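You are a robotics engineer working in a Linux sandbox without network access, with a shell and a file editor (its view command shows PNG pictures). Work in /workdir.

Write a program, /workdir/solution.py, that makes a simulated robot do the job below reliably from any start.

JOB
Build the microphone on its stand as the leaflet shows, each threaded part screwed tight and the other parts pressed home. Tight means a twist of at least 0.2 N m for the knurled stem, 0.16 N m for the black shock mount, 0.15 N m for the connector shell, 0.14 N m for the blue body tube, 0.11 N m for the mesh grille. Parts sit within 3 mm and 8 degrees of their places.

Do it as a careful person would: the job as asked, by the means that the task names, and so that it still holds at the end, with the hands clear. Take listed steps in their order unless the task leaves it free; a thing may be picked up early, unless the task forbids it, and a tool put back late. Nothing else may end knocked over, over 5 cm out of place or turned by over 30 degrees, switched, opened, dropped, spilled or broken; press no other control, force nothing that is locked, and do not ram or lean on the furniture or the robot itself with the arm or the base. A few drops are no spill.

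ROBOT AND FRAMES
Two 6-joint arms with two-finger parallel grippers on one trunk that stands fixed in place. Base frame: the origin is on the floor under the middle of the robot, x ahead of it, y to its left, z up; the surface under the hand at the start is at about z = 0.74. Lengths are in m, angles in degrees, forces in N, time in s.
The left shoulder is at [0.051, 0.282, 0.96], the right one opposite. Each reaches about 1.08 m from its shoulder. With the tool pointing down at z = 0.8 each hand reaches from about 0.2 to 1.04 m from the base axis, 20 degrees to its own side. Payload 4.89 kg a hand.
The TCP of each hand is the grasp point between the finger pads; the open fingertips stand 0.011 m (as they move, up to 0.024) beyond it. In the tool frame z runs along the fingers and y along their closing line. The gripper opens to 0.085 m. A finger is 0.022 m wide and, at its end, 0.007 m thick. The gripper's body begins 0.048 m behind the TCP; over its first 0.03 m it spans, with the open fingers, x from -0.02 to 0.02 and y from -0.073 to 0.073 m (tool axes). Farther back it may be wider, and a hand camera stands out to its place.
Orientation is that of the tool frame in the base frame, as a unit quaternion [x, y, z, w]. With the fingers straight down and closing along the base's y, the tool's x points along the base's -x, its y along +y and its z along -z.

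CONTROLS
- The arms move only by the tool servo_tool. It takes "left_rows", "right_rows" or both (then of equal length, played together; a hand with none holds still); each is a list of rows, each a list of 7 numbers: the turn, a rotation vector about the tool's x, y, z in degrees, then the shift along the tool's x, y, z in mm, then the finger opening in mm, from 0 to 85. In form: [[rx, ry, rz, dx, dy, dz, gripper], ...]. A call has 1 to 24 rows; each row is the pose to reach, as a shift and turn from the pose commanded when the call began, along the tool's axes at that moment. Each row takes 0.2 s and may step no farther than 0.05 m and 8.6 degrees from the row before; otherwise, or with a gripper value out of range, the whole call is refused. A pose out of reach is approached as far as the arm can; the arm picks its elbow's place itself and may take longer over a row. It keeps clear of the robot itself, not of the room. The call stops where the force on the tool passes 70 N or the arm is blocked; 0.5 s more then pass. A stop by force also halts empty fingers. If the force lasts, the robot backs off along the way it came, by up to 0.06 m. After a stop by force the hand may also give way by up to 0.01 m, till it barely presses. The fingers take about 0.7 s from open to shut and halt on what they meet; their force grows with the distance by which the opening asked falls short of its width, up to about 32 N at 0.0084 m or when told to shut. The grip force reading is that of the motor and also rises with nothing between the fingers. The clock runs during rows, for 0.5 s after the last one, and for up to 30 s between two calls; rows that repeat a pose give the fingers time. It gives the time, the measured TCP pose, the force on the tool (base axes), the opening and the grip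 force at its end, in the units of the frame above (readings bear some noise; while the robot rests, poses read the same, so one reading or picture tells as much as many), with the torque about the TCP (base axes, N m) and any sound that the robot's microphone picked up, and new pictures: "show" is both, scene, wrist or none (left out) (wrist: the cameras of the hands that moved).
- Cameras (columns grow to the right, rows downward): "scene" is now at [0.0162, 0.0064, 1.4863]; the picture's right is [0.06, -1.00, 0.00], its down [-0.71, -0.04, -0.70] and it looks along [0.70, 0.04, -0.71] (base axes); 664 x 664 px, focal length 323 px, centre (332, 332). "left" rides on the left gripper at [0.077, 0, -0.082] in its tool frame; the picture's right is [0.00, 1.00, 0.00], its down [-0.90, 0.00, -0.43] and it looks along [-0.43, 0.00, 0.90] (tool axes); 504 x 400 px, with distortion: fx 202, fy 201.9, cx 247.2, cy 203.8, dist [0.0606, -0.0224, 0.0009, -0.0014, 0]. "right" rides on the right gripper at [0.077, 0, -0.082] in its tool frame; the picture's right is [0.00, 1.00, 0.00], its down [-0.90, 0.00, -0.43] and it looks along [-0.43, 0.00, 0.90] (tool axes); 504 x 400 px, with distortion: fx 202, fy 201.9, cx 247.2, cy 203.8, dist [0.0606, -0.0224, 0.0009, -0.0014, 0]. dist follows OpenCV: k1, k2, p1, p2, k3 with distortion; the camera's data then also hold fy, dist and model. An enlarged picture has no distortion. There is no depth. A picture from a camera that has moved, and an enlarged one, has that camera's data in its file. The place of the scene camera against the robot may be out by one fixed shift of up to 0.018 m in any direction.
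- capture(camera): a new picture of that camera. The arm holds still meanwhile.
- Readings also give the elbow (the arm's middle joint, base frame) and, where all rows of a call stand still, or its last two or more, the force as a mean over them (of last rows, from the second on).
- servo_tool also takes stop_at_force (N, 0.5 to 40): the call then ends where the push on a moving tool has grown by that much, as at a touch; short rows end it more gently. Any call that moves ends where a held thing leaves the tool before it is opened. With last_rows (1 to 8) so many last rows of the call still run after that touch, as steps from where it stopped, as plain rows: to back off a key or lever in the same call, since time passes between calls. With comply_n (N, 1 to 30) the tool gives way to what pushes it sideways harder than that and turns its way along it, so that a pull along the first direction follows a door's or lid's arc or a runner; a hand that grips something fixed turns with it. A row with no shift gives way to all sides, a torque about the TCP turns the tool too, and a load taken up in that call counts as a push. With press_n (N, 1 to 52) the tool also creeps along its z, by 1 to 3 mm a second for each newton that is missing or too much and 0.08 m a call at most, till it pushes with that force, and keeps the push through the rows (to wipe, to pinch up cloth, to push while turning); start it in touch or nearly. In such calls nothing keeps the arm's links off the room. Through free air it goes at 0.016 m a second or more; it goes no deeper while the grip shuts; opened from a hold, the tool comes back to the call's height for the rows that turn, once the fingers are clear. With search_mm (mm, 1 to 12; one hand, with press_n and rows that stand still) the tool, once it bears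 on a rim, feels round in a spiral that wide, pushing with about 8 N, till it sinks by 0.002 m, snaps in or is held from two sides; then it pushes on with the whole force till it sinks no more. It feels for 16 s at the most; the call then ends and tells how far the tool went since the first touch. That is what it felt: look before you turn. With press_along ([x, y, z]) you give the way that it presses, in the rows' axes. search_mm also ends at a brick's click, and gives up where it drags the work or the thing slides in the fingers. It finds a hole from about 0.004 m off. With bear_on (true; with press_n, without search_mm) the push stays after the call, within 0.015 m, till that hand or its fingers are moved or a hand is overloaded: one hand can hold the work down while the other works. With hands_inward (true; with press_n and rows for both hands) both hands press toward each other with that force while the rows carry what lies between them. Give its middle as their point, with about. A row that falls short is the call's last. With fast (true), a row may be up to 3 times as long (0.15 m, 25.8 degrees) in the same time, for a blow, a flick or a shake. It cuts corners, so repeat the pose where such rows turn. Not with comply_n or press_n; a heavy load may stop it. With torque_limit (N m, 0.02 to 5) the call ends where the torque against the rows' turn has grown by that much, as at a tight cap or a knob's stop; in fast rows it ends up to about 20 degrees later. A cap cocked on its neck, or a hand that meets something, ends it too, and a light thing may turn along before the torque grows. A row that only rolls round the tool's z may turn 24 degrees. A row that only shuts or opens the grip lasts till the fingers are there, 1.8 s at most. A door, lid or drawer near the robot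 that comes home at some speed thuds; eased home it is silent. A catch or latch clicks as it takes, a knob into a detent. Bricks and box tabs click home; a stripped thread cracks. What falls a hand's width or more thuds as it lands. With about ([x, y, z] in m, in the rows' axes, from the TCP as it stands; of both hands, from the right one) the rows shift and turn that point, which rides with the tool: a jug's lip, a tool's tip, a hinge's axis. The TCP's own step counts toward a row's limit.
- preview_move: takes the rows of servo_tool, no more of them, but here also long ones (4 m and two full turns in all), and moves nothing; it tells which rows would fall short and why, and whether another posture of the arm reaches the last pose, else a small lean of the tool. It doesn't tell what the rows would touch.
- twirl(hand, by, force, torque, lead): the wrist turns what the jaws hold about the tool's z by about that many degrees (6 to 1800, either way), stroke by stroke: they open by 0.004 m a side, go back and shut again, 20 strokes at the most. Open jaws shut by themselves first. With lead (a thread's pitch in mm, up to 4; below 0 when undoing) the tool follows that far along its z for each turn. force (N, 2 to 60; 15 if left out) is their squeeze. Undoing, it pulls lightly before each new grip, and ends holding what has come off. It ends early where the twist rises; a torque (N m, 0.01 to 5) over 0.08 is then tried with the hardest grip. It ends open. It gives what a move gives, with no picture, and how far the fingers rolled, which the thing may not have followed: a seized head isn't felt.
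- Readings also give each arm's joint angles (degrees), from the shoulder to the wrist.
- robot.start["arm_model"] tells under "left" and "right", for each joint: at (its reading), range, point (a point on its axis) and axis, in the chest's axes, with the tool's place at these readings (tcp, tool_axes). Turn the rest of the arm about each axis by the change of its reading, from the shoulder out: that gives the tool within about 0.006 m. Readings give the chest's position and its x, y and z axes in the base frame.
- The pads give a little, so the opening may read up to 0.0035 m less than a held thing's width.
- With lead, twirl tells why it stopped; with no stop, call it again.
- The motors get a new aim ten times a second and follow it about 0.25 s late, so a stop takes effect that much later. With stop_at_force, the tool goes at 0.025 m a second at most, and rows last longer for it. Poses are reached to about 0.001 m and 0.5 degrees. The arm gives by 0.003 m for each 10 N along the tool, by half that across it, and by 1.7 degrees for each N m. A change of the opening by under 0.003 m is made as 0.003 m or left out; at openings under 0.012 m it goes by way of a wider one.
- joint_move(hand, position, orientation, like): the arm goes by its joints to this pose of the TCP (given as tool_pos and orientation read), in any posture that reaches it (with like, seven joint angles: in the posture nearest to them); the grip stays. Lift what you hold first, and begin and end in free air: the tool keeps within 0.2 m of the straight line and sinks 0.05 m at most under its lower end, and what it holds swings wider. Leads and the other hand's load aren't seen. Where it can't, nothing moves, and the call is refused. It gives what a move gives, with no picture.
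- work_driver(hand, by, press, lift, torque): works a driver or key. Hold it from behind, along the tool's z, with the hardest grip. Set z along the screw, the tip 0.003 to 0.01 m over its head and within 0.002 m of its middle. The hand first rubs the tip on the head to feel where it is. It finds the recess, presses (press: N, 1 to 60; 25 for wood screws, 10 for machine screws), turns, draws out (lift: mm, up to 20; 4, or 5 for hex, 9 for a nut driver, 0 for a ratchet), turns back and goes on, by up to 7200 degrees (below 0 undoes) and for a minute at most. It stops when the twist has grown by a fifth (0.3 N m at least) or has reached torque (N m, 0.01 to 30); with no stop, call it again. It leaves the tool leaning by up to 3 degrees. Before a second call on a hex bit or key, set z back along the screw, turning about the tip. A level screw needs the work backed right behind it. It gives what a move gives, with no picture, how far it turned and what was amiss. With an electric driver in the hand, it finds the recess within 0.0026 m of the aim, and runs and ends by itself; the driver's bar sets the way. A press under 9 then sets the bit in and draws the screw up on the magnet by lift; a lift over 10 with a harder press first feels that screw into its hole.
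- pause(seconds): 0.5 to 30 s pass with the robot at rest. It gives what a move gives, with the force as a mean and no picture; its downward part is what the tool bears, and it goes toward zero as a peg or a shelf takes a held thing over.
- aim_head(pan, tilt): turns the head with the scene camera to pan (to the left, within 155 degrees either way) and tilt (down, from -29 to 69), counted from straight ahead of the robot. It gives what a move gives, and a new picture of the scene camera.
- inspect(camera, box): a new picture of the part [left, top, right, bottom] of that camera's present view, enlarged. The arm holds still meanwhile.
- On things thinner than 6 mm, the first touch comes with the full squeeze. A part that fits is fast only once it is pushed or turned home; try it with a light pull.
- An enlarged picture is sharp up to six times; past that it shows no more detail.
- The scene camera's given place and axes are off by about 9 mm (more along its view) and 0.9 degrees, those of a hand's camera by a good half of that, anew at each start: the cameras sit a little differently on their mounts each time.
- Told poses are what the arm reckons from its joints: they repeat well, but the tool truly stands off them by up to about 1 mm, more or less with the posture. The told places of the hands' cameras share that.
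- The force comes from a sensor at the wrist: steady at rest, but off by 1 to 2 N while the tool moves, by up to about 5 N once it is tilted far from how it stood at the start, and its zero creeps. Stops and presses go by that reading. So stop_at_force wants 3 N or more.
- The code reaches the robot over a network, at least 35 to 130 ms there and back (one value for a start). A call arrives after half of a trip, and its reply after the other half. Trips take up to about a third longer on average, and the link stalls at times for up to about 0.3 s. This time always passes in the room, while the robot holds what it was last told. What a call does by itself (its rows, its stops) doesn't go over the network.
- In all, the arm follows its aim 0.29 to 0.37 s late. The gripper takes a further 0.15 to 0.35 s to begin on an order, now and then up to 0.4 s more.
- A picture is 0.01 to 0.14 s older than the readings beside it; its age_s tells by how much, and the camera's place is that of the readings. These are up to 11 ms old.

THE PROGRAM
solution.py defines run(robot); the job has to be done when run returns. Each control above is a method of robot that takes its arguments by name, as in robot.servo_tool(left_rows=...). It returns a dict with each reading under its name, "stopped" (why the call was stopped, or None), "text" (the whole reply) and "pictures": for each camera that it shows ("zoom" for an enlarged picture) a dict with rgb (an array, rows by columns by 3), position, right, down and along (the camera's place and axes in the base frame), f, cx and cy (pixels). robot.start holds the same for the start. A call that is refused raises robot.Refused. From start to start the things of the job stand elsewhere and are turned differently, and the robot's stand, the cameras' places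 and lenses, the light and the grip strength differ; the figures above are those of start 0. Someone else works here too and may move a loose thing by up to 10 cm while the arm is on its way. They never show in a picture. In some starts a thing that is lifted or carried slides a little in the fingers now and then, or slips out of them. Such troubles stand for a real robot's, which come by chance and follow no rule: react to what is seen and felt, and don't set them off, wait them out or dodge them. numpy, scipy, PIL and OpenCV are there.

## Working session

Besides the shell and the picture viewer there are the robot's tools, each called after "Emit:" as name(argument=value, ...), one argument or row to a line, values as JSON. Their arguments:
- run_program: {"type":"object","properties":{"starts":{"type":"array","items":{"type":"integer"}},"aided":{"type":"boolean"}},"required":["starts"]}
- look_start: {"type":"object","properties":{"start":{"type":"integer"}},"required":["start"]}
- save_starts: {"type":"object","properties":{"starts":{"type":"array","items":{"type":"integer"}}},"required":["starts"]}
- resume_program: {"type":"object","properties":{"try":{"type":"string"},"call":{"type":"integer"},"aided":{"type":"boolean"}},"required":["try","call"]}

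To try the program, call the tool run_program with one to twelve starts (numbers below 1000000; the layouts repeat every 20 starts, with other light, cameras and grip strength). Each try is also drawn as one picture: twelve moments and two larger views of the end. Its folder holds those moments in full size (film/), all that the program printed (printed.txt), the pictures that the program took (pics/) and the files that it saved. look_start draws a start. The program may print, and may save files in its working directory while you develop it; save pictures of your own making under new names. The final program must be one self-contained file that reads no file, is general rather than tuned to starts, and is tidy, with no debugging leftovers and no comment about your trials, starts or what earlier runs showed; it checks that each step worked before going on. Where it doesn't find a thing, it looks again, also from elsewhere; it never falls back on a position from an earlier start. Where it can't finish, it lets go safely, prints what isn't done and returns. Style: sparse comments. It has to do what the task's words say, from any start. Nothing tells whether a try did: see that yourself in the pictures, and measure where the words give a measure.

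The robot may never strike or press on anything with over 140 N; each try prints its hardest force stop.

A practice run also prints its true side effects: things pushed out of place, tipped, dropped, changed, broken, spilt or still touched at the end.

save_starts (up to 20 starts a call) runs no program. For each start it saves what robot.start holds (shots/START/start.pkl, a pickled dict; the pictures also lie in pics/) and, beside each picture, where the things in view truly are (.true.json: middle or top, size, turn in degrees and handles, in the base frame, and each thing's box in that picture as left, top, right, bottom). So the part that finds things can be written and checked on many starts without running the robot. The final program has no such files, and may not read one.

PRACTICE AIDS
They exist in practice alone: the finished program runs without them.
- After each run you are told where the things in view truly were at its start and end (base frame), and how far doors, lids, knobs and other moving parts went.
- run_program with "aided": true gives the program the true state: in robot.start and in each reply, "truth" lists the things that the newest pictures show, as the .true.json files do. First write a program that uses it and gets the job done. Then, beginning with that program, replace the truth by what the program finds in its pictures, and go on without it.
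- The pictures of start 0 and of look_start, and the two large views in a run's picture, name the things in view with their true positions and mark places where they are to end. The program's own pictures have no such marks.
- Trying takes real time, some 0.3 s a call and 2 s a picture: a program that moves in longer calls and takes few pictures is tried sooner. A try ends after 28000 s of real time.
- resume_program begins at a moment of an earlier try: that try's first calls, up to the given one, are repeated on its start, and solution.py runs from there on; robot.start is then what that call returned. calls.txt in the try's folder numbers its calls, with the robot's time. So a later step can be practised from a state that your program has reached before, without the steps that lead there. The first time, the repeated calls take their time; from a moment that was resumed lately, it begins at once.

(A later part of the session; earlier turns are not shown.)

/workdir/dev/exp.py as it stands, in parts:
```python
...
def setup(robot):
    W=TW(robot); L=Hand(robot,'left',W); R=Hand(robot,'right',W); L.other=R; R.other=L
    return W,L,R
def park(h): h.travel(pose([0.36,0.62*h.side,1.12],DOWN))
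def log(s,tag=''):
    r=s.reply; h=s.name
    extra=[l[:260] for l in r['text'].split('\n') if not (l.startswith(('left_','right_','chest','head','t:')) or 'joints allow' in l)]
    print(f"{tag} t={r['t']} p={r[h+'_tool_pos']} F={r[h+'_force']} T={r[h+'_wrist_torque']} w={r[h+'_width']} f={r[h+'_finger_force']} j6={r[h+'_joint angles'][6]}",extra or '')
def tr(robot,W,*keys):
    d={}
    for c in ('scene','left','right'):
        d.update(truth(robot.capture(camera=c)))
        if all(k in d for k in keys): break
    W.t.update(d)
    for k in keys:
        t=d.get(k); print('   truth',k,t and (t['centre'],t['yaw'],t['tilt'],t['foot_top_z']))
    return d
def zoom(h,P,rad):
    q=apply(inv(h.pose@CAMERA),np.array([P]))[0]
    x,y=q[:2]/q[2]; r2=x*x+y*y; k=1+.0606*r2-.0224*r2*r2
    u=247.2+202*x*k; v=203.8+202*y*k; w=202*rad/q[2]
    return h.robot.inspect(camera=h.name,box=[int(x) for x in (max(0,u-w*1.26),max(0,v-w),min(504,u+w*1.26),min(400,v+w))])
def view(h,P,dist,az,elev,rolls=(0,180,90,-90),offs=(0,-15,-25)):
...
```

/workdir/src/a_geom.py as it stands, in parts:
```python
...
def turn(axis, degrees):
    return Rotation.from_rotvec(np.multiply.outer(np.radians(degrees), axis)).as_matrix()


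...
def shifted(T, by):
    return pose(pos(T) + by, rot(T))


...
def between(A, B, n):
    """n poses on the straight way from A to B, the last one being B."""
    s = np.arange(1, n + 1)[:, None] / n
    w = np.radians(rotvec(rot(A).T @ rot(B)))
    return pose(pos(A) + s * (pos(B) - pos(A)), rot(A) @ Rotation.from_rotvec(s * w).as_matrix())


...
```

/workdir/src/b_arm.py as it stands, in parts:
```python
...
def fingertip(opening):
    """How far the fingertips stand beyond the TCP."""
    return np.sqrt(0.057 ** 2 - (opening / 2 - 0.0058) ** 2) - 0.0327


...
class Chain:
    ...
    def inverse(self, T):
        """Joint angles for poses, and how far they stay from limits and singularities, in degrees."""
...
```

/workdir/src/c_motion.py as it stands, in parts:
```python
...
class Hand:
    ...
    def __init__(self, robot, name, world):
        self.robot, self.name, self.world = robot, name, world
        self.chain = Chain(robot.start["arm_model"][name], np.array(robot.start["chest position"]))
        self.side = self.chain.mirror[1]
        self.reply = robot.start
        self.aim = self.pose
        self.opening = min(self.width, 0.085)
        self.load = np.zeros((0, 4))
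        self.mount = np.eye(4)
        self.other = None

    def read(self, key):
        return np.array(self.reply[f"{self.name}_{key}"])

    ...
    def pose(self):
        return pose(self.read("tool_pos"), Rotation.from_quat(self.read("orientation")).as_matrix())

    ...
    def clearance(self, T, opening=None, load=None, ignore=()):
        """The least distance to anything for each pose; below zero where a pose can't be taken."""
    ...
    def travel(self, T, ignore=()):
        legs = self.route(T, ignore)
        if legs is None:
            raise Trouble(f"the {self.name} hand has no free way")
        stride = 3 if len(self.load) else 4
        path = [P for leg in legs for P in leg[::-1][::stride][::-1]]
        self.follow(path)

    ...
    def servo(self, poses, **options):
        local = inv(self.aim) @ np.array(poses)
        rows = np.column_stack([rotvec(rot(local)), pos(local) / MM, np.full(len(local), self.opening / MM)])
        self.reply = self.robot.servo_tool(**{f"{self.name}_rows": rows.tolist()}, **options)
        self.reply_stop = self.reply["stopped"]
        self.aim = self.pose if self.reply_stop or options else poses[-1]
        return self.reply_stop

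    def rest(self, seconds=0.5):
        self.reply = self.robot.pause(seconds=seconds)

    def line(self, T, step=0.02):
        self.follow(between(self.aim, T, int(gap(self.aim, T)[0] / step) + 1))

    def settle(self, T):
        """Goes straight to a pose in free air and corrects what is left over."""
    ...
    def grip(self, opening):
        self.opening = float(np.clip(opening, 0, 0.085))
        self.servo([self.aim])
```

View /tmp/a.png

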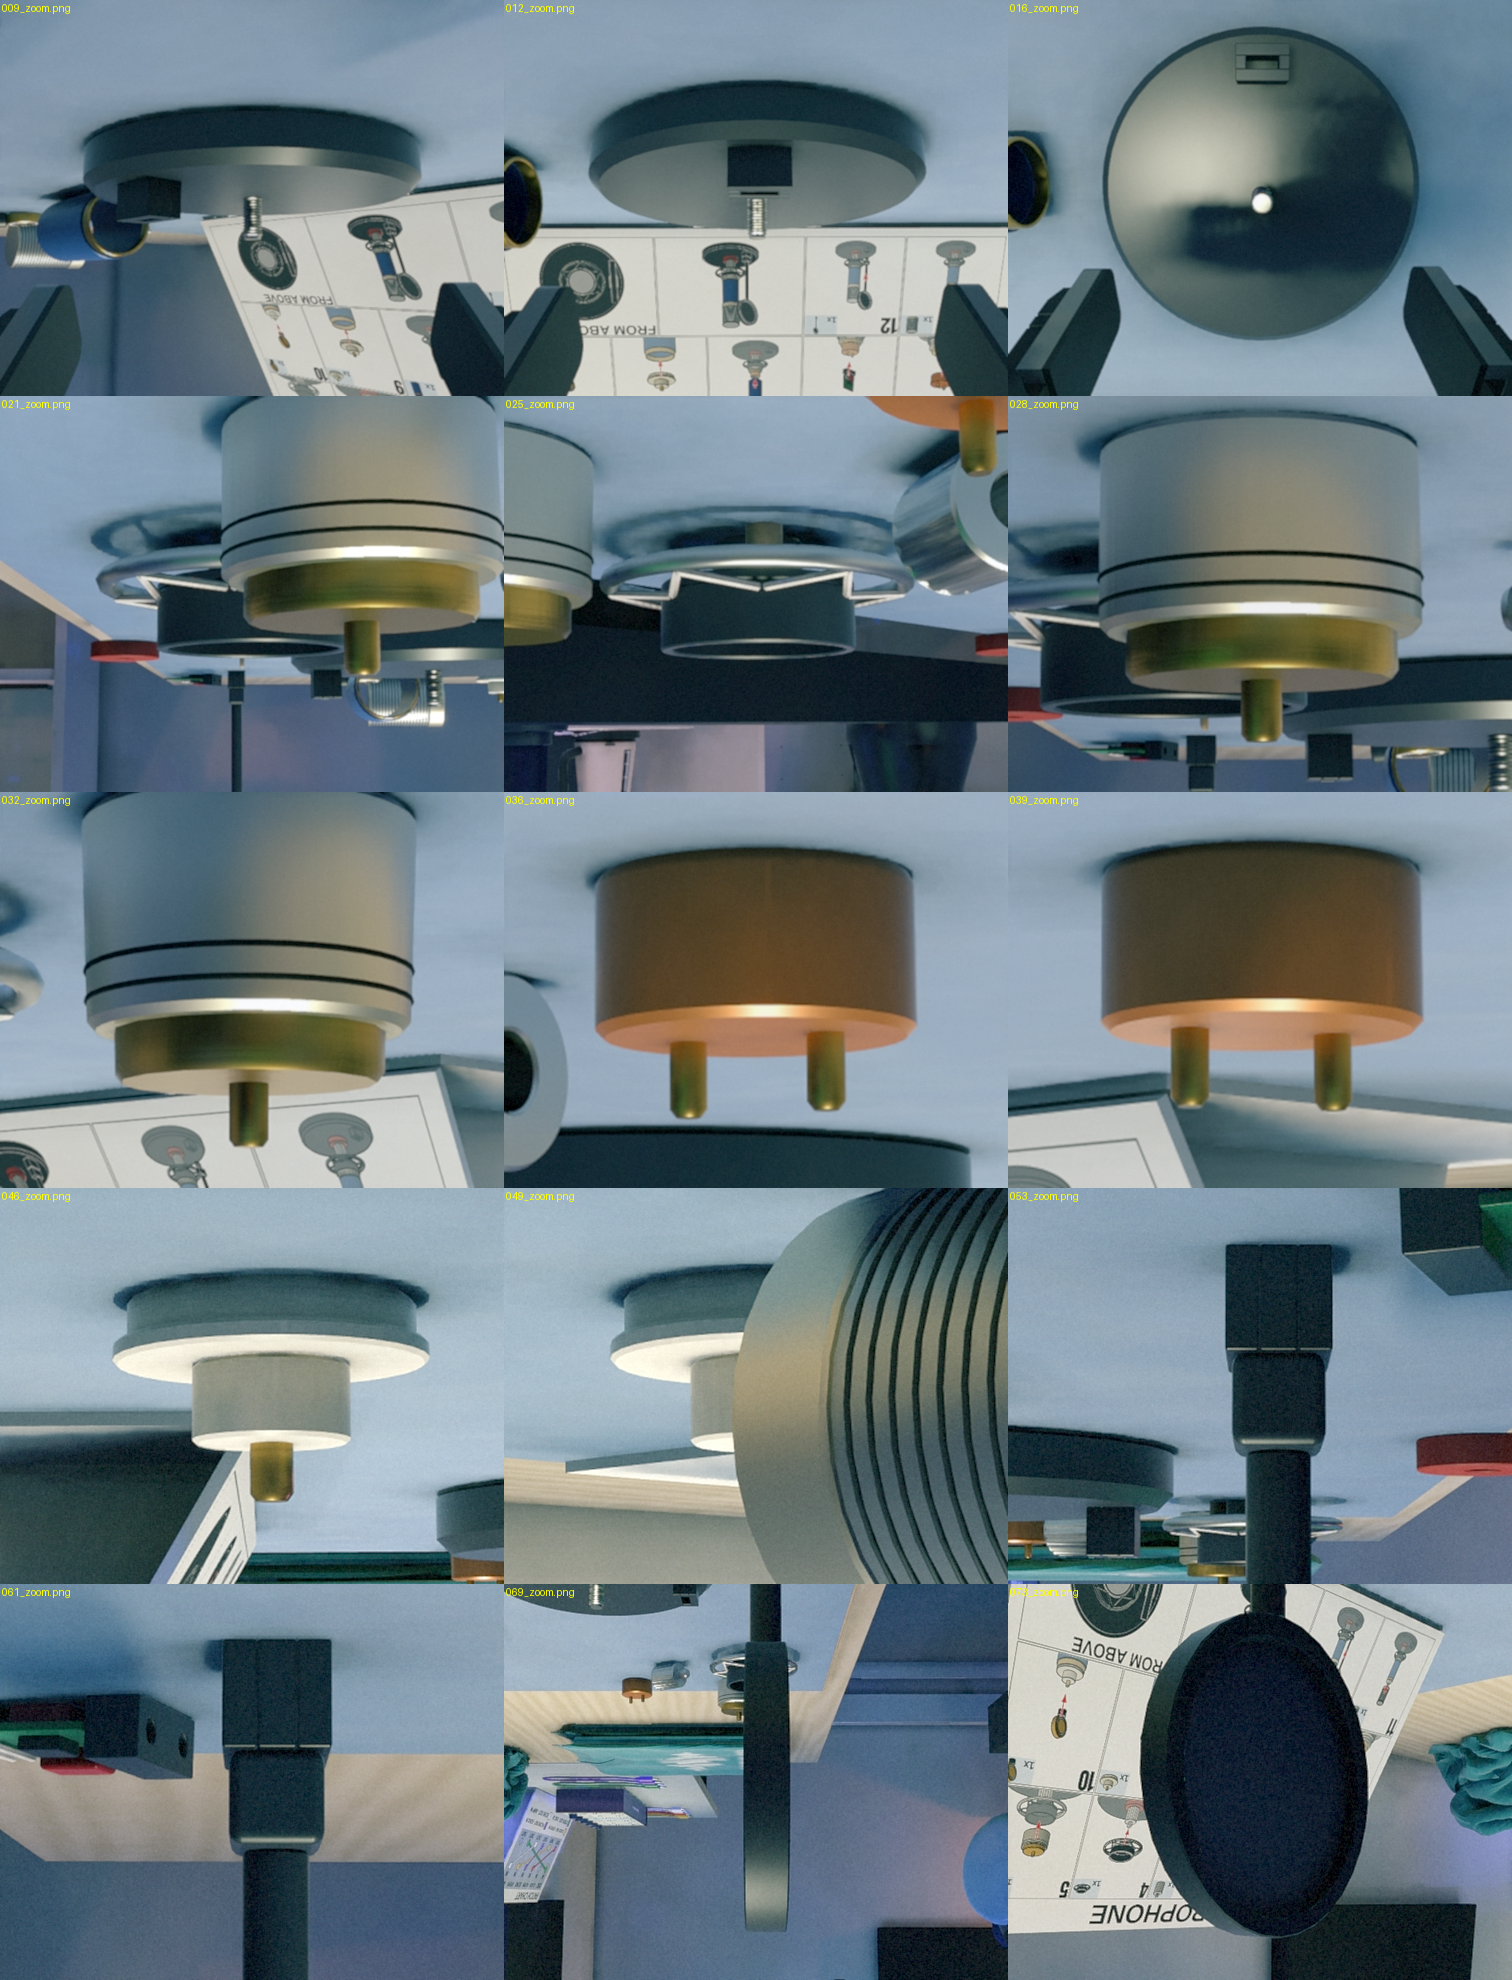

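View /tmp/b.png

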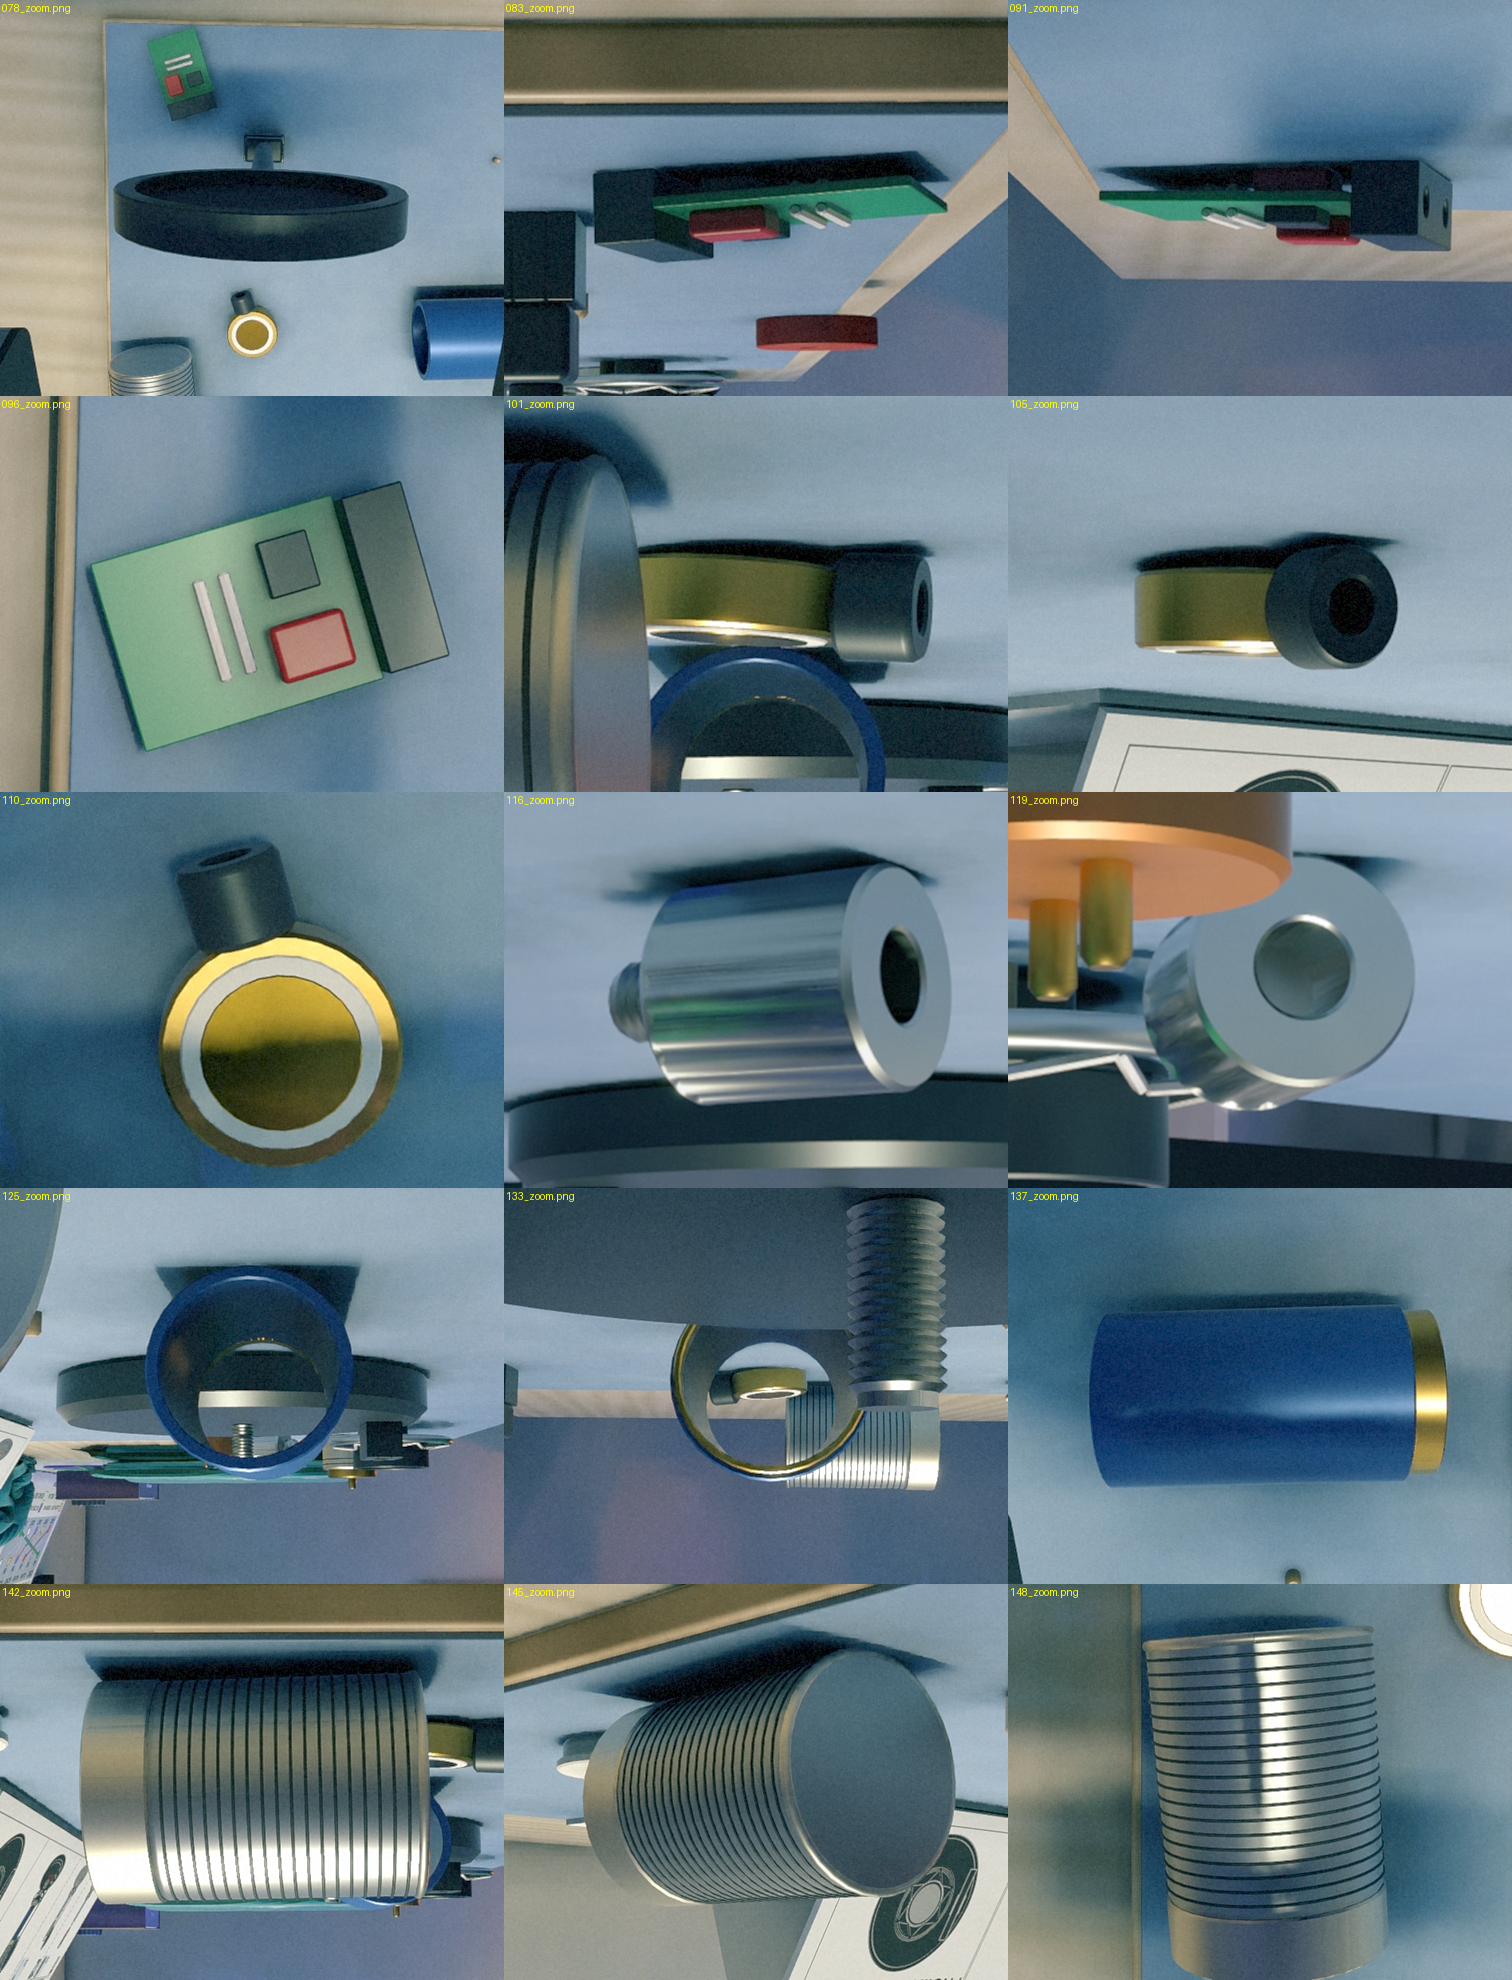

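```bash
cd /workdir
cat >> dev/exp.py <<'EOF'
def top_grasps(P,h,width,yaws=np.arange(-180,180,15.)):
    """tool poses with fingertips at height h of the part"""
    return P@pose([0,0,h+fingertip(width)],turn(EZ,yaws)@DOWN)
def choose(h,cands,opening,ignore,back=0.05,cost=None):
    room=np.minimum(h.clearance(cands,opening,ignore=ignore),h.clearance(cands@pose([0,0,-back]),opening,ignore=ignore))
    q=h.chain.inverse(cands)[0]
    c=np.abs(q[:,5])*1e-5-np.minimum(room,0.01)+(0 if cost is None else cost)
    i=np.argmin(c); print('  room',room[i]); return cands[i]
def pick(h,G,width,k,squeeze=0.009,extra=0.012):
    h.grip(width+extra); h.travel(G@pose([0,0,-0.05])); h.settle(G); h.grip(width-squeeze); log(h,'grip '+k)
    h.world.t.pop(k,None); h.line(shifted(h.aim,EZ*0.04))
def touch(h,T,f=4,step=0.002):
    n=min(24,int(gap(h.aim,T)[0]/step)+1)
    return h.servo(between(h.aim,T,n),stop_at_force=f)
def stand_up(h,k,centre,head,width,length,hg,spot,d=0.006):
    a=turn(EZ,head)@EX; y=np.cross(EZ,a); P=pose(np.array(centre)-a*length/2,np.stack([np.cross(y,a),y,a],1))
    best=None
    for t in (45,55,35,62,28):
        for s in (1,-1):
            z=-EZ*np.cos(np.radians(t))-a*np.sin(np.radians(t))
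            G=pose(pos(P)+a*hg-z*(fingertip(width)-d),np.stack([np.cross(s*y,z),s*y,z],1))
            r1=min(h.clearance(np.stack([G,G@pose([0,0,-.05])]),width+.012,ignore=(k,)))
            U=pose(spot,turn(EZ,np.arange(-180,180,15.)))@inv(P)@G
            r2=h.clearance(U,width+.012,ignore=(k,))-1e-6*np.abs(h.chain.inverse(U)[0][:,5]-h.chain.inverse(G)[0][5]); i=np.argmax(r2)
            if best is None or min(r1,r2[i],0.001)>best[0]: best=(min(r1,r2[i],0.001),G,U[i],t,s)
    print('stand',best[0],best[3:]); _,G,U=best[:3]
    pick(h,G,width,k); h.load=np.array([[*pos(inv(G)@P@pose([0,0,length/2])),np.hypot(width,length)/2]])
    h.travel(shifted(U,EZ*0.04)); h.line(shifted(U,EZ*.006)); touch(h,shifted(U,-EZ*.004),step=.001); log(h,'set down')
    h.grip(width+.012); h.load=np.zeros((0,4)); h.line(h.aim@pose([0,0,-.05]))
EOF
cat > solution.py <<'EOF'
import sys; sys.path.insert(0,'/workdir/dev')
from exp import *
def run(robot):
    W,L,R=setup(robot); park(R)
    F=np.array(W.t['foot']['centre']); F[2]=0.752
    view(R,F+[0,0,.05],0.22,-135,12)
    c=np.array(W.t['damper']['centre']); c[2]=.752
    G=choose(L,top_grasps(pose(c),.0015,.041),.054,('damper',)); pick(L,G,.042,'damper',.005)
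    X=shifted(G,F-c); L.travel(shifted(X,EZ*.06)); L.settle(shifted(X,EZ*.044)); touch(L,shifted(X,EZ*.015),step=.001); log(L,'touch')
    L.servo([L.aim]*3,press_n=10,search_mm=3); log(L,'search'); L.grip(.055); L.line(shifted(L.aim,EZ*.06)); tr(robot,W,'damper','foot')
    stand_up(L,'stem',W.t['stem']['centre'],-59,.026,.038,.016,[0.48,0.12,.752])
    d=tr(robot,W,'stem'); c=np.array(d['stem']['centre']); c[2]=.752
    G=choose(L,top_grasps(pose(c),.006,.026),.04,('stem',)); pick(L,G,.026,'stem'); tr(robot,W,'stem')
    X=shifted(G,F-c); L.travel(shifted(X,EZ*.07)); L.settle(shifted(X,EZ*.044)); tr(robot,W,'stem'); zoom(R,F+[0,0,.045],.03); print('CALL',robot._n)
    touch(L,shifted(X,EZ*.025),step=.001); log(L,'touch'); tr(robot,W,'stem'); zoom(R,F+[0,0,.045],.03)
    L.servo([L.aim]*3,press_n=8,search_mm=3); log(L,'search'); tr(robot,W,'stem'); zoom(R,F+[0,0,.045],.03)
    for i in range(4):
        L.reply=robot.twirl(hand='left',by=720,force=20,torque=0.3,lead=1.5); log(L,'twirl'); tr(robot,W,'stem','foot'); zoom(R,F+[0,0,.045],.03)
EOF
```

```text
(no output)
```

Emit:
run_program(
  starts=[18],
  aided=true,
)

```text
start 18: the program crashed; ended at 32 s after 17 calls; force stops 1, the hardest at 70 N; side effects: studio mic damper is still touched; picture: runs/007_start18/film.png
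truly, at the start (base frame, m): heavy round stand foot middle [0.584, -0.002, 0.772], turned -90.0 degrees; red rubber damper middle [0.401, -0.035, 0.757], turned 9.0 degrees; knurled stem middle [0.562, 0.279, 0.765], turned -149.0 degrees; black shock mount middle [0.478, 0.254, 0.767], turned -167.0 degrees; connector shell middle [0.496, 0.352, 0.774], turned 5.0 degrees; copper output transformer middle [0.61, 0.348, 0.764], turned 25.0 degrees; green circuit board middle [0.425, -0.35, 0.757], turned -72.0 degrees; blue body tube middle [0.578, -0.161, 0.776], turned 96.0 degrees; cream capsule deck middle [0.719, -0.333, 0.766], turned -37.0 degrees; gold microphone capsule middle [0.58, -0.308, 0.758], turned 107.0 degrees; mesh grille middle [0.632, -0.365, 0.777], turned -175.0 degrees; pop screen middle [0.467, -0.301, 0.878], turned -90.0 degrees; microphone work board middle [0.659, -0.002, 0.754], turned -90.0 degrees; microphone leaflet middle [0.82, -0.003, 0.885], turned -90.0 degrees
truly, at the end (base frame, m): heavy round stand foot middle [0.584, -0.002, 0.772], turned -90.0 degrees; red rubber damper middle [0.4, -0.036, 0.815], turned 9.0 degrees; knurled stem middle [0.561, 0.281, 0.765], turned 121.0 degrees; black shock mount middle [0.478, 0.254, 0.767], turned -167.0 degrees; connector shell middle [0.496, 0.352, 0.774], turned 5.0 degrees; copper output transformer middle [0.61, 0.348, 0.764], turned 25.0 degrees; green circuit board middle [0.425, -0.35, 0.757], turned -72.0 degrees; blue body tube middle [0.575, -0.161, 0.776], turned -177.0 degrees; cream capsule deck middle [0.719, -0.334, 0.766], turned -37.0 degrees; gold microphone capsule middle [0.58, -0.308, 0.758], turned 107.0 degrees; mesh grille middle [0.632, -0.362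, 0.777], turned 99.0 degrees; pop screen middle [0.467, -0.301, 0.878], turned -90.0 degrees; microphone work board middle [0.659, -0.002, 0.754], turned -90.0 degrees; microphone leaflet middle [0.82, -0.003, 0.885], turned -90.0 degrees
  room -0.03633457529204204
grip damper t=27.8 p=[0.4008, -0.0341, 0.7745] F=[-2.8, 27.0, 16.5] T=[-2.28, -0.14, 1.0] w=0.0399 f=18.7 j6=39.4 
Traceback (most recent call last):
  File "solution.py", line 9, in run
    X=shifted(G,F-c); L.travel(shifted(X,EZ*.06)); L.settle(shifted(X,EZ*.044)); touch(L,shifted(X,EZ*.015),step=.001); log(L,'touch')
                      ~~~~~~~~^^^^^^^^^^^^^^^^^^^
  File "/workdir/src/c_motion.py", line 135, in travel
    self.follow(path)
    ~~~~~~~~~~~^^^^^^
  File "/workdir/src/c_motion.py", line 152, in follow
    raise Trouble(f"the {self.name} hand {self.reply_stop}")
a_geom.Trouble: the left hand stopped in row 4 (right hand): the force on the tool passed its limit at 70 N (the readings are from after the stop); the commanded pose is now the measured one
```

```bash
cd /workdir && sed -i "s/i=np.argmin(c); print('  room',room\[i\]); return cands\[i\]/i=np.argmin(c); print('  room',room[i]); assert room[i]>-0.002; return cands[i]/" dev/exp.py && cat > solution.py <<'EOF'
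import sys; sys.path.insert(0,'/workdir/dev')
from exp import *
def run(robot):
    W,L,R=setup(robot); park(R)
    F=np.array(W.t['foot']['centre']); F[2]=0.752
    c=np.array(W.t['damper']['centre']); c[2]=.752
    G=choose(L,top_grasps(pose(c),.0015,.041),.054,('damper',)); pick(L,G,.042,'damper',.005)
    X=shifted(G,F-c); L.travel(shifted(X,EZ*.06)); L.settle(shifted(X,EZ*.044)); touch(L,shifted(X,EZ*.015),step=.001); log(L,'touch')
    L.servo([L.aim]*3,press_n=10,search_mm=3); log(L,'search'); L.grip(.055); L.line(shifted(L.aim,EZ*.06)); tr(robot,W,'damper','foot','stem')
    stand_up(L,'stem',W.t['stem']['centre'],-59,.026,.038,.016,[0.46,0.12,.752])
    d=tr(robot,W,'stem'); c=np.array(d['stem']['centre']); c[2]=.752
    G=choose(L,top_grasps(pose(c),.006,.026),.04,('stem',)); pick(L,G,.026,'stem'); tr(robot,W,'stem')
    X=shifted(G,F-c); L.travel(shifted(X,EZ*.07)); L.settle(shifted(X,EZ*.044)); 
    print(view(R,F+[0,0,.05],0.3,-100,12))
    tr(robot,W,'stem'); zoom(R,F+[0,0,.045],.035); print('CALL',robot._n)
    touch(L,shifted(X,EZ*.025),step=.001); log(L,'touch'); tr(robot,W,'stem'); zoom(R,F+[0,0,.045],.035)
    L.servo([L.aim]*3,press_n=8,search_mm=3); log(L,'search'); tr(robot,W,'stem'); zoom(R,F+[0,0,.045],.035)
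    for i in range(4):
        L.reply=robot.twirl(hand='left',by=720,force=20,torque=0.3,lead=1.5); log(L,'twirl'); tr(robot,W,'stem','foot'); zoom(R,F+[0,0,.045],.035)
EOF
```

```text
(no output)
```

Emit:
run_program(
  starts=[18],
  aided=true,
)

```text
start 18: the program crashed; ended at 69 s after 49 calls; force stops 0; side effects: none; picture: runs/008_start18/film.png
truly, at the start (base frame, m): heavy round stand foot middle [0.584, -0.002, 0.772], turned -90.0 degrees; red rubber damper middle [0.401, -0.035, 0.757], turned 9.0 degrees; knurled stem middle [0.562, 0.279, 0.765], turned -149.0 degrees; black shock mount middle [0.478, 0.254, 0.767], turned -167.0 degrees; connector shell middle [0.496, 0.352, 0.774], turned 5.0 degrees; copper output transformer middle [0.61, 0.348, 0.764], turned 25.0 degrees; green circuit board middle [0.425, -0.35, 0.757], turned -72.0 degrees; blue body tube middle [0.578, -0.161, 0.776], turned 96.0 degrees; cream capsule deck middle [0.719, -0.333, 0.766], turned -37.0 degrees; gold microphone capsule middle [0.58, -0.308, 0.758], turned 107.0 degrees; mesh grille middle [0.632, -0.365, 0.777], turned -175.0 degrees; pop screen middle [0.467, -0.301, 0.878], turned -90.0 degrees; microphone work board middle [0.659, -0.002, 0.754], turned -90.0 degrees; microphone leaflet middle [0.82, -0.003, 0.885], turned -90.0 degrees
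truly, at the end (base frame, m): heavy round stand foot middle [0.584, -0.002, 0.772], turned -90.0 degrees; red rubber damper middle [0.584, -0.002, 0.777], turned 2.0 degrees; knurled stem middle [0.454, 0.146, 0.765], turned -77.0 degrees; black shock mount middle [0.478, 0.254, 0.767], turned -167.0 degrees; connector shell middle [0.496, 0.352, 0.774], turned 5.0 degrees; copper output transformer middle [0.61, 0.348, 0.764], turned 25.0 degrees; green circuit board middle [0.425, -0.35, 0.757], turned -72.0 degrees; blue body tube middle [0.575, -0.161, 0.776], turned -177.0 degrees; cream capsule deck middle [0.719, -0.333, 0.766], turned -37.0 degrees; gold microphone capsule middle [0.58, -0.308, 0.758], turned 107.0 degrees; mesh grille middle [0.632, -0.362, 0.777], turned 99.0 degrees; pop screen middle [0.467, -0.301, 0.878], turned -90.0 degrees; microphone work board middle [0.659, -0.002, 0.754], turned -90.0 degrees; microphone leaflet middle [0.82, -0.003, 0.885], turned -90.0 degrees
  room 0.0036609936951884636
grip damper t=14.9 p=[0.4013, -0.0346, 0.7763] F=[-1.1, 0.8, 1.8] T=[-0.05, -0.09, -0.01] w=0.0403 f=10.6 j6=-5.8 
touch t=26.4 p=[0.5846, -0.002, 0.8167] F=[-0.7, 0.9, 0.4] T=[-0.14, -0.04, 0.01] w=0.0399 f=9.2 j6=-17.5 ["stopped in row 6 (left hand): the force on the tool changed by as much as was asked; the commanded pose now lies on the row's line, as far along as the tool got"]
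search t=29.7 p=[0.5845, -0.0018, 0.7944] F=[-0.2, 1.1, 0.9] T=[-0.15, -0.02, 0.02] w=0.0409 f=11.3 j6=-17.5 ['the left tool went since the first touch: [-0.0002, 0.0005, -0.0211]', 'stopped in row 3 (left hand): it sank and bears again, or is held from two sides; the commanded pose is now the measured one']
   truth damper ([0.584, -0.002, 0.777], 2.0, 0, [0.772, 0.782])
   truth foot ([0.584, -0.002, 0.772], -90.0, 0, [0.752, 0.793])
   truth stem ([0.561, 0.281, 0.765], 121.0, 90, [0.749, 0.78])
stand 0.001 (45, 1)
grip stem t=40.2 p=[0.5661, 0.2727, 0.7776] F=[-1.3, -0.6, 0.5] T=[-0.04, -0.12, -0.12] w=0.038 f=38.0 j6=-34.7 
set down t=49.4 p=[0.4518, 0.1285, 0.7766] F=[0.9, 1.3, -2.0] T=[-0.15, 0.01, -0.19] w=0.038 f=37.8 j6=-28.3 
   truth stem ([0.461, 0.119, 0.765], 135.0, 90, [0.749, 0.78])
  room 0.007340536157520727
grip stem t=66.2 p=[0.4607, 0.1191, 0.7818] F=[-0.7, 0.0, 0.2] T=[0.0, 0.0, 0.01] w=0.0373 f=37.3 j6=6.3 
Traceback (most recent call last):
  File "solution.py", line 12, in run
    G=choose(L,top_grasps(pose(c),.006,.026),.04,('stem',)); pick(L,G,.026,'stem'); tr(robot,W,'stem')
                                                             ~~~~^^^^^^^^^^^^^^^^^
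  File "/workdir/dev/exp.py", line 64, in pick
    h.world.t.pop(k,None); h.line(shifted(h.aim,EZ*0.04))
                           ~~~~~~^^^^^^^^^^^^^^^^^^^^^^^^
  File "/workdir/src/c_motion.py", line 166, in line
    self.follow(between(self.aim, T, int(gap(self.aim, T)[0] / step) + 1))
    ~~~~~~~~~~~^^^^^^^^^^^^^^^^^^^^^^^^^^^^^^^^^^^^^^^^^^^^^^^^^^^^^^^^^^^
  File "/workdir/src/c_motion.py", line 152, in follow
    raise Trouble(f"the {self.name} hand {self.reply_stop}")
a_geom.Trouble: the left hand stopped in row 3 (left hand): the held thing left the tool; the commanded pose is now the measured one
```

```bash
cd /workdir && sed -i "s/\['centre'\],-59,/['centre'],-149,/" solution.py
```

```text
(no output)
```

Emit:
run_program(
  starts=[18],
  aided=true,
)

```text
start 18: the program ran to its end; ended at 242 s after 84 calls; force stops 0; side effects: none; picture: runs/009_start18/film.png
truly, at the start (base frame, m): heavy round stand foot middle [0.584, -0.002, 0.772], turned -90.0 degrees; red rubber damper middle [0.401, -0.035, 0.757], turned 9.0 degrees; knurled stem middle [0.562, 0.279, 0.765], turned -149.0 degrees; black shock mount middle [0.478, 0.254, 0.767], turned -167.0 degrees; connector shell middle [0.496, 0.352, 0.774], turned 5.0 degrees; copper output transformer middle [0.61, 0.348, 0.764], turned 25.0 degrees; green circuit board middle [0.425, -0.35, 0.757], turned -72.0 degrees; blue body tube middle [0.578, -0.161, 0.776], turned 96.0 degrees; cream capsule deck middle [0.719, -0.333, 0.766], turned -37.0 degrees; gold microphone capsule middle [0.58, -0.308, 0.758], turned 107.0 degrees; mesh grille middle [0.632, -0.365, 0.777], turned -175.0 degrees; pop screen middle [0.467, -0.301, 0.878], turned -90.0 degrees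; microphone work board middle [0.659, -0.002, 0.754], turned -90.0 degrees; microphone leaflet middle [0.82, -0.003, 0.885], turned -90.0 degrees
truly, at the end (base frame, m): heavy round stand foot middle [0.584, -0.002, 0.772], turned -90.0 degrees; red rubber damper middle [0.585, -0.002, 0.777], turned 1.0 degrees; knurled stem middle [0.584, -0.002, 0.801], turned 15.0 degrees; black shock mount middle [0.478, 0.254, 0.767], turned -167.0 degrees; connector shell middle [0.496, 0.352, 0.774], turned 5.0 degrees; copper output transformer middle [0.61, 0.348, 0.764], turned 25.0 degrees; green circuit board middle [0.425, -0.35, 0.757], turned -72.0 degrees; blue body tube middle [0.575, -0.161, 0.776], turned -177.0 degrees; cream capsule deck middle [0.719, -0.334, 0.766], turned -37.0 degrees; gold microphone capsule middle [0.58, -0.308, 0.758], turned 108.0 degrees; mesh grille middle [0.632, -0.362, 0.777], turned 99.0 degrees; pop screen middle [0.467, -0.301, 0.878], turned -90.0 degrees; microphone work board middle [0.659, -0.002, 0.754], turned -90.0 degrees; microphone leaflet middle [0.82, -0.003, 0.885], turned -90.0 degrees
ped in row 8 (left hand): the force on the tool changed by as much as was asked; the commanded pose now lies on the row's line, as far along as the tool got"]
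   truth stem ([0.459, 0.121, 0.771], 27.0, 0, [0.752, 0.79])
  room 0.007340536157520727
grip stem t=87.5 p=[0.4596, 0.1212, 0.7816] F=[-0.6, 0.0, 0.3] T=[-0.11, -0.05, 0.01] w=0.0261 f=32.2 j6=6.0 
   truth stem ([0.459, 0.121, 0.811], 27.0, 0, [0.792, 0.83])
False
   truth stem ([0.584, -0.003, 0.814], 27.0, 1, [0.795, 0.834])
CALL 67
touch t=111.3 p=[0.5836, -0.0018, 0.8149] F=[-0.2, 0.5, 0.5] T=[-0.04, -0.01, 0.0] w=0.0261 f=32.0 j6=12.5 ["stopped in row 13 (left hand): the force on the tool changed by as much as was asked; the commanded pose now lies on the row's line, as far along as the tool got"]
   truth stem ([0.584, -0.002, 0.804], 27.0, 0, [0.785, 0.823])
search t=118.0 p=[0.5834, -0.0017, 0.8146] F=[0.1, 0.8, 0.3] T=[-0.1, -0.11, 0.03] w=0.0261 f=32.3 j6=12.5 ['the left tool went since the first touch: [-0.0003, 0.0002, -0.0002]', 'stopped in row 3 (left hand): it sank and bears again, or is held from two sides; the commanded pose is now the measured one']
   truth stem ([0.584, -0.002, 0.804], 26.0, 0, [0.785, 0.823])
twirl t=169.1 p=[0.5836, -0.0019, 0.8128] F=[-0.3, 0.1, -0.5] T=[-0.03, -0.06, -0.01] w=0.0399 f=0.0 j6=12.6 ['fingers rolled: 720.0', 'strokes: 6']
   truth stem ([0.584, -0.002, 0.802], 24.0, 0, [0.783, 0.821])
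   truth foot ([0.584, -0.002, 0.772], -90.0, 0, [0.752, 0.793])
twirl t=216.4 p=[0.5835, -0.0016, 0.812] F=[0.1, 0.9, 0.0] T=[-0.12, 0.02, 0.0] w=0.0396 f=0.1 j6=-17.4 ['fingers rolled: 378.0', 'strokes: 6', 'stopped: the twist at the wrist rose to the torque asked for']
   truth stem ([0.584, -0.002, 0.801], 19.0, 0, [0.782, 0.82])
   truth foot ([0.584, -0.002, 0.772], -90.0, 0, [0.752, 0.793])
twirl t=229.1 p=[0.5835, -0.0015, 0.812] F=[-0.9, 0.4, -0.2] T=[-0.05, -0.12, -0.01] w=0.0383 f=0.0 j6=-22.2 ['fingers rolled: 1.0', 'strokes: 2', 'stopped: the twist at the wrist rose to the torque asked for']
   truth stem ([0.584, -0.002, 0.801], 16.0, 0, [0.782, 0.82])
   truth foot ([0.584, -0.002, 0.772], -90.0, 0, [0.752, 0.793])
twirl t=241.9 p=[0.5835, -0.0013, 0.812] F=[-0.1, 1.0, -0.5] T=[-0.14, -0.03, -0.01] w=0.0383 f=0.1 j6=-30.4 ['fingers rolled: 1.0', 'strokes: 2', 'stopped: the twist at the wrist rose to the torque asked for']
   truth stem ([0.584, -0.002, 0.801], 15.0, 0, [0.782, 0.82])
   truth foot ([0.584, -0.002, 0.772], -90.0, 0, [0.752, 0.793])
```

```bash
cd /workdir && head -c 1500 runs/009_start18/printed.txt; tail -22 runs/009_start18/calls.txt | cut -c1-150
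cat >> dev/exp.py <<'EOF'
def twist_probe(h,width,degs,step):
    h.grip(width-0.009); h.rest(); print('   tz0',h.read('wrist_torque')[2]); T=h.aim; out=[]
    for a in np.arange(step,degs+step/2,step):
        h.servo([T@pose(R=turn(EZ,a))]); h.rest(); out.append((float(a),float(h.read('wrist_torque')[2])))
    print('   probe',out); h.grip(width+.01)
def put(robot,h,k,F,hg,width,z_over,z_low,open_extra=0.012,off=(0,0,0),squeeze=0.009,yaws=np.arange(-180,180,15.)):
    W=h.world; d=tr(robot,W,k); c=np.array(W.t[k]['centre']); c[2]=.752
    G=choose(h,top_grasps(pose(c),hg,width,yaws),width+open_extra,(k,)); pick(h,G,width,k,squeeze,open_extra); tr(robot,W,k); W.t.pop(k,None)
    X=shifted(G,F-c+off); h.travel(shifted(X,EZ*(z_over+.03))); h.settle(shifted(X,EZ*z_over)); tr(robot,W,k); print('CALL',robot._n)
    touch(h,shifted(X,EZ*z_low),step=.001); log(h,'touch'); tr(robot,W,k)
def screw(robot,h,k,torque,lead=1.5,n=5):
    for i in range(n):
        h.reply=robot.twirl(hand=h.name,by=720,force=20,torque=torque,lead=lead); log(h,'twirl'); tr(robot,h.world,k,'foot'); h.aim=h.pose; h.opening=h.width
        if 'stopped:' in h.reply['text']: break
EOF
cat > solution.py <<'EOF'
import sys; sys.path.insert(0,'/workdir/dev')
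from exp import *
def run(robot):
    robot.start['truth']=robot.capture(camera='scene')['truth']
    robot.start['arm_model']=pickle.load(open('/workdir/shots/18/start.pkl','rb'))['arm_model']
    W,L,R=setup(robot); F=np.array([.584,-.002,.752])
    twist_probe(L,.026,-14,-1); tr(robot,W,'stem')
    twist_probe(L,.026,14,1); tr(robot,W,'stem')
    screw(robot,L,'stem',.3); L.line(shifted(L.aim,EZ*.06))
    put(robot,L,'mount',F,.021,.057,.072,.05)
    L.servo([L.aim]*3,press_n=8,search_mm=3); log(L,'search'); tr(robot,W,'mount')
    screw(robot,L,'mount',.25); L.line(shifted(L.aim,EZ*.06))
    put(robot,L,'shell',F,.016,.048,.093,.065)
    L.servo([L.aim]*3,press_n=8,search_mm=3); log(L,'search'); tr(robot,W,'shell')
    screw(robot,L,'shell',.23); L.line(shifted(L.aim,EZ*.06))
    tr(robot,W,'shell'); top=W.t['shell']['foot_top_z'][1]-.752
    put(robot,L,'transformer',F,.002,.034,top+.003,top-.015)
    L.servo([L.aim]*3,press_n=8,search_mm=3); log(L,'search'); tr(robot,W,'transformer')
    for f in (5,10,15,20,30):
        L.servo([L.aim]*6,press_n=f); log(L,f'press{f}'); tr(robot,W,'transformer')
    L.grip(.046); L.line(shifted(L.aim,EZ*.06)); tr(robot,W,'transformer')
EOF
```

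```text
  room 0.0036609936951884636
grip damper t=14.8 p=[0.4011, -0.0342, 0.7756] F=[-1.1, 0.2, -0.5] T=[-0.04, -0.15, 0.0] w=0.0403 f=10.3 j6=-5.8 
touch t=27.3 p=[0.5835, -0.0021, 0.8065] F=[-0.1, 1.0, -0.2] T=[-0.14, -0.02, 0.01] w=0.0373 f=0.0 j6=-17.9 ['stopped in row 12 (left hand): the held thing left the tool; the commanded pose is now the measured one']
search t=44.5 p=[0.5874, -0.0034, 0.8043] F=[-2.5, 1.3, 7.7] T=[-0.09, -0.04, -0.02] w=0.0376 f=1.5 j6=-18.1 ['the left tool went since the first touch: [0.0037, -0.001, -0.0002]']
   truth damper ([0.585, -0.002, 0.777], 1.0, 0, [0.772, 0.782])
   truth foot ([0.584, -0.002, 0.772], -90.0, 0, [0.752, 0.793])
   truth stem ([0.561, 0.281, 0.765], 121.0, 90, [0.749, 0.78])
stand 0.001 (28, -1)
grip stem t=63.0 p=[0.556, 0.2784, 0.7804] F=[0.5, 0.5, -0.1] T=[-0.03, 0.06, -0.02] w=0.0257 f=37.5 j6=36.6 
set down t=71.6 p=[0.4744, 0.1241, 0.7766] F=[-2.3, 1.0, -0.1] T=[-0.16, -0.1, 0.21] w=0.0251 f=37.5 j6=12.3 ["stopped in row 8 (left hand): the force on the tool changed by as much as was asked; the commanded pose now lies on the row's line, as far along as the tool got"]
   truth stem ([0.459, 0.121, 0.771], 27.0, 0, [0.752, 0.79])
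  room 0.007340536157520727
grip stem t=87.5 p=[0.4596, 0.1212, 0.7816] F=[-0.6, 0.0, 0.3] T=[-0.11, -0.05, 0.01] w=0.0261 f=32.2 j6=6.0 
   truth stem ([0.459, 0.121, 0.811], 27.0, 0, [0.792, 0.83])
False
   truth stem ([0.584, -0.003, 0.814], 27.0, 1, [0.795, 0.834])
CALL 67
touch t=111.3 p=[0.5863 107.2 s pause
64 108.1 s servo_tool
65 108.1 s capture
66 108.2 s inspect
67 111.3 s servo_tool
68 111.4 s capture
69 111.5 s inspect
70 118.0 s servo_tool
71 118.1 s capture
72 118.1 s inspect
73 169.1 s twirl
74 169.1 s capture
75 169.2 s inspect
76 216.4 s twirl
77 216.4 s capture
78 216.5 s inspect
79 229.1 s twirl
80 229.1 s capture
81 229.2 s inspect
82 241.9 s twirl
83 241.9 s capture
84 242.0 s inspect
```

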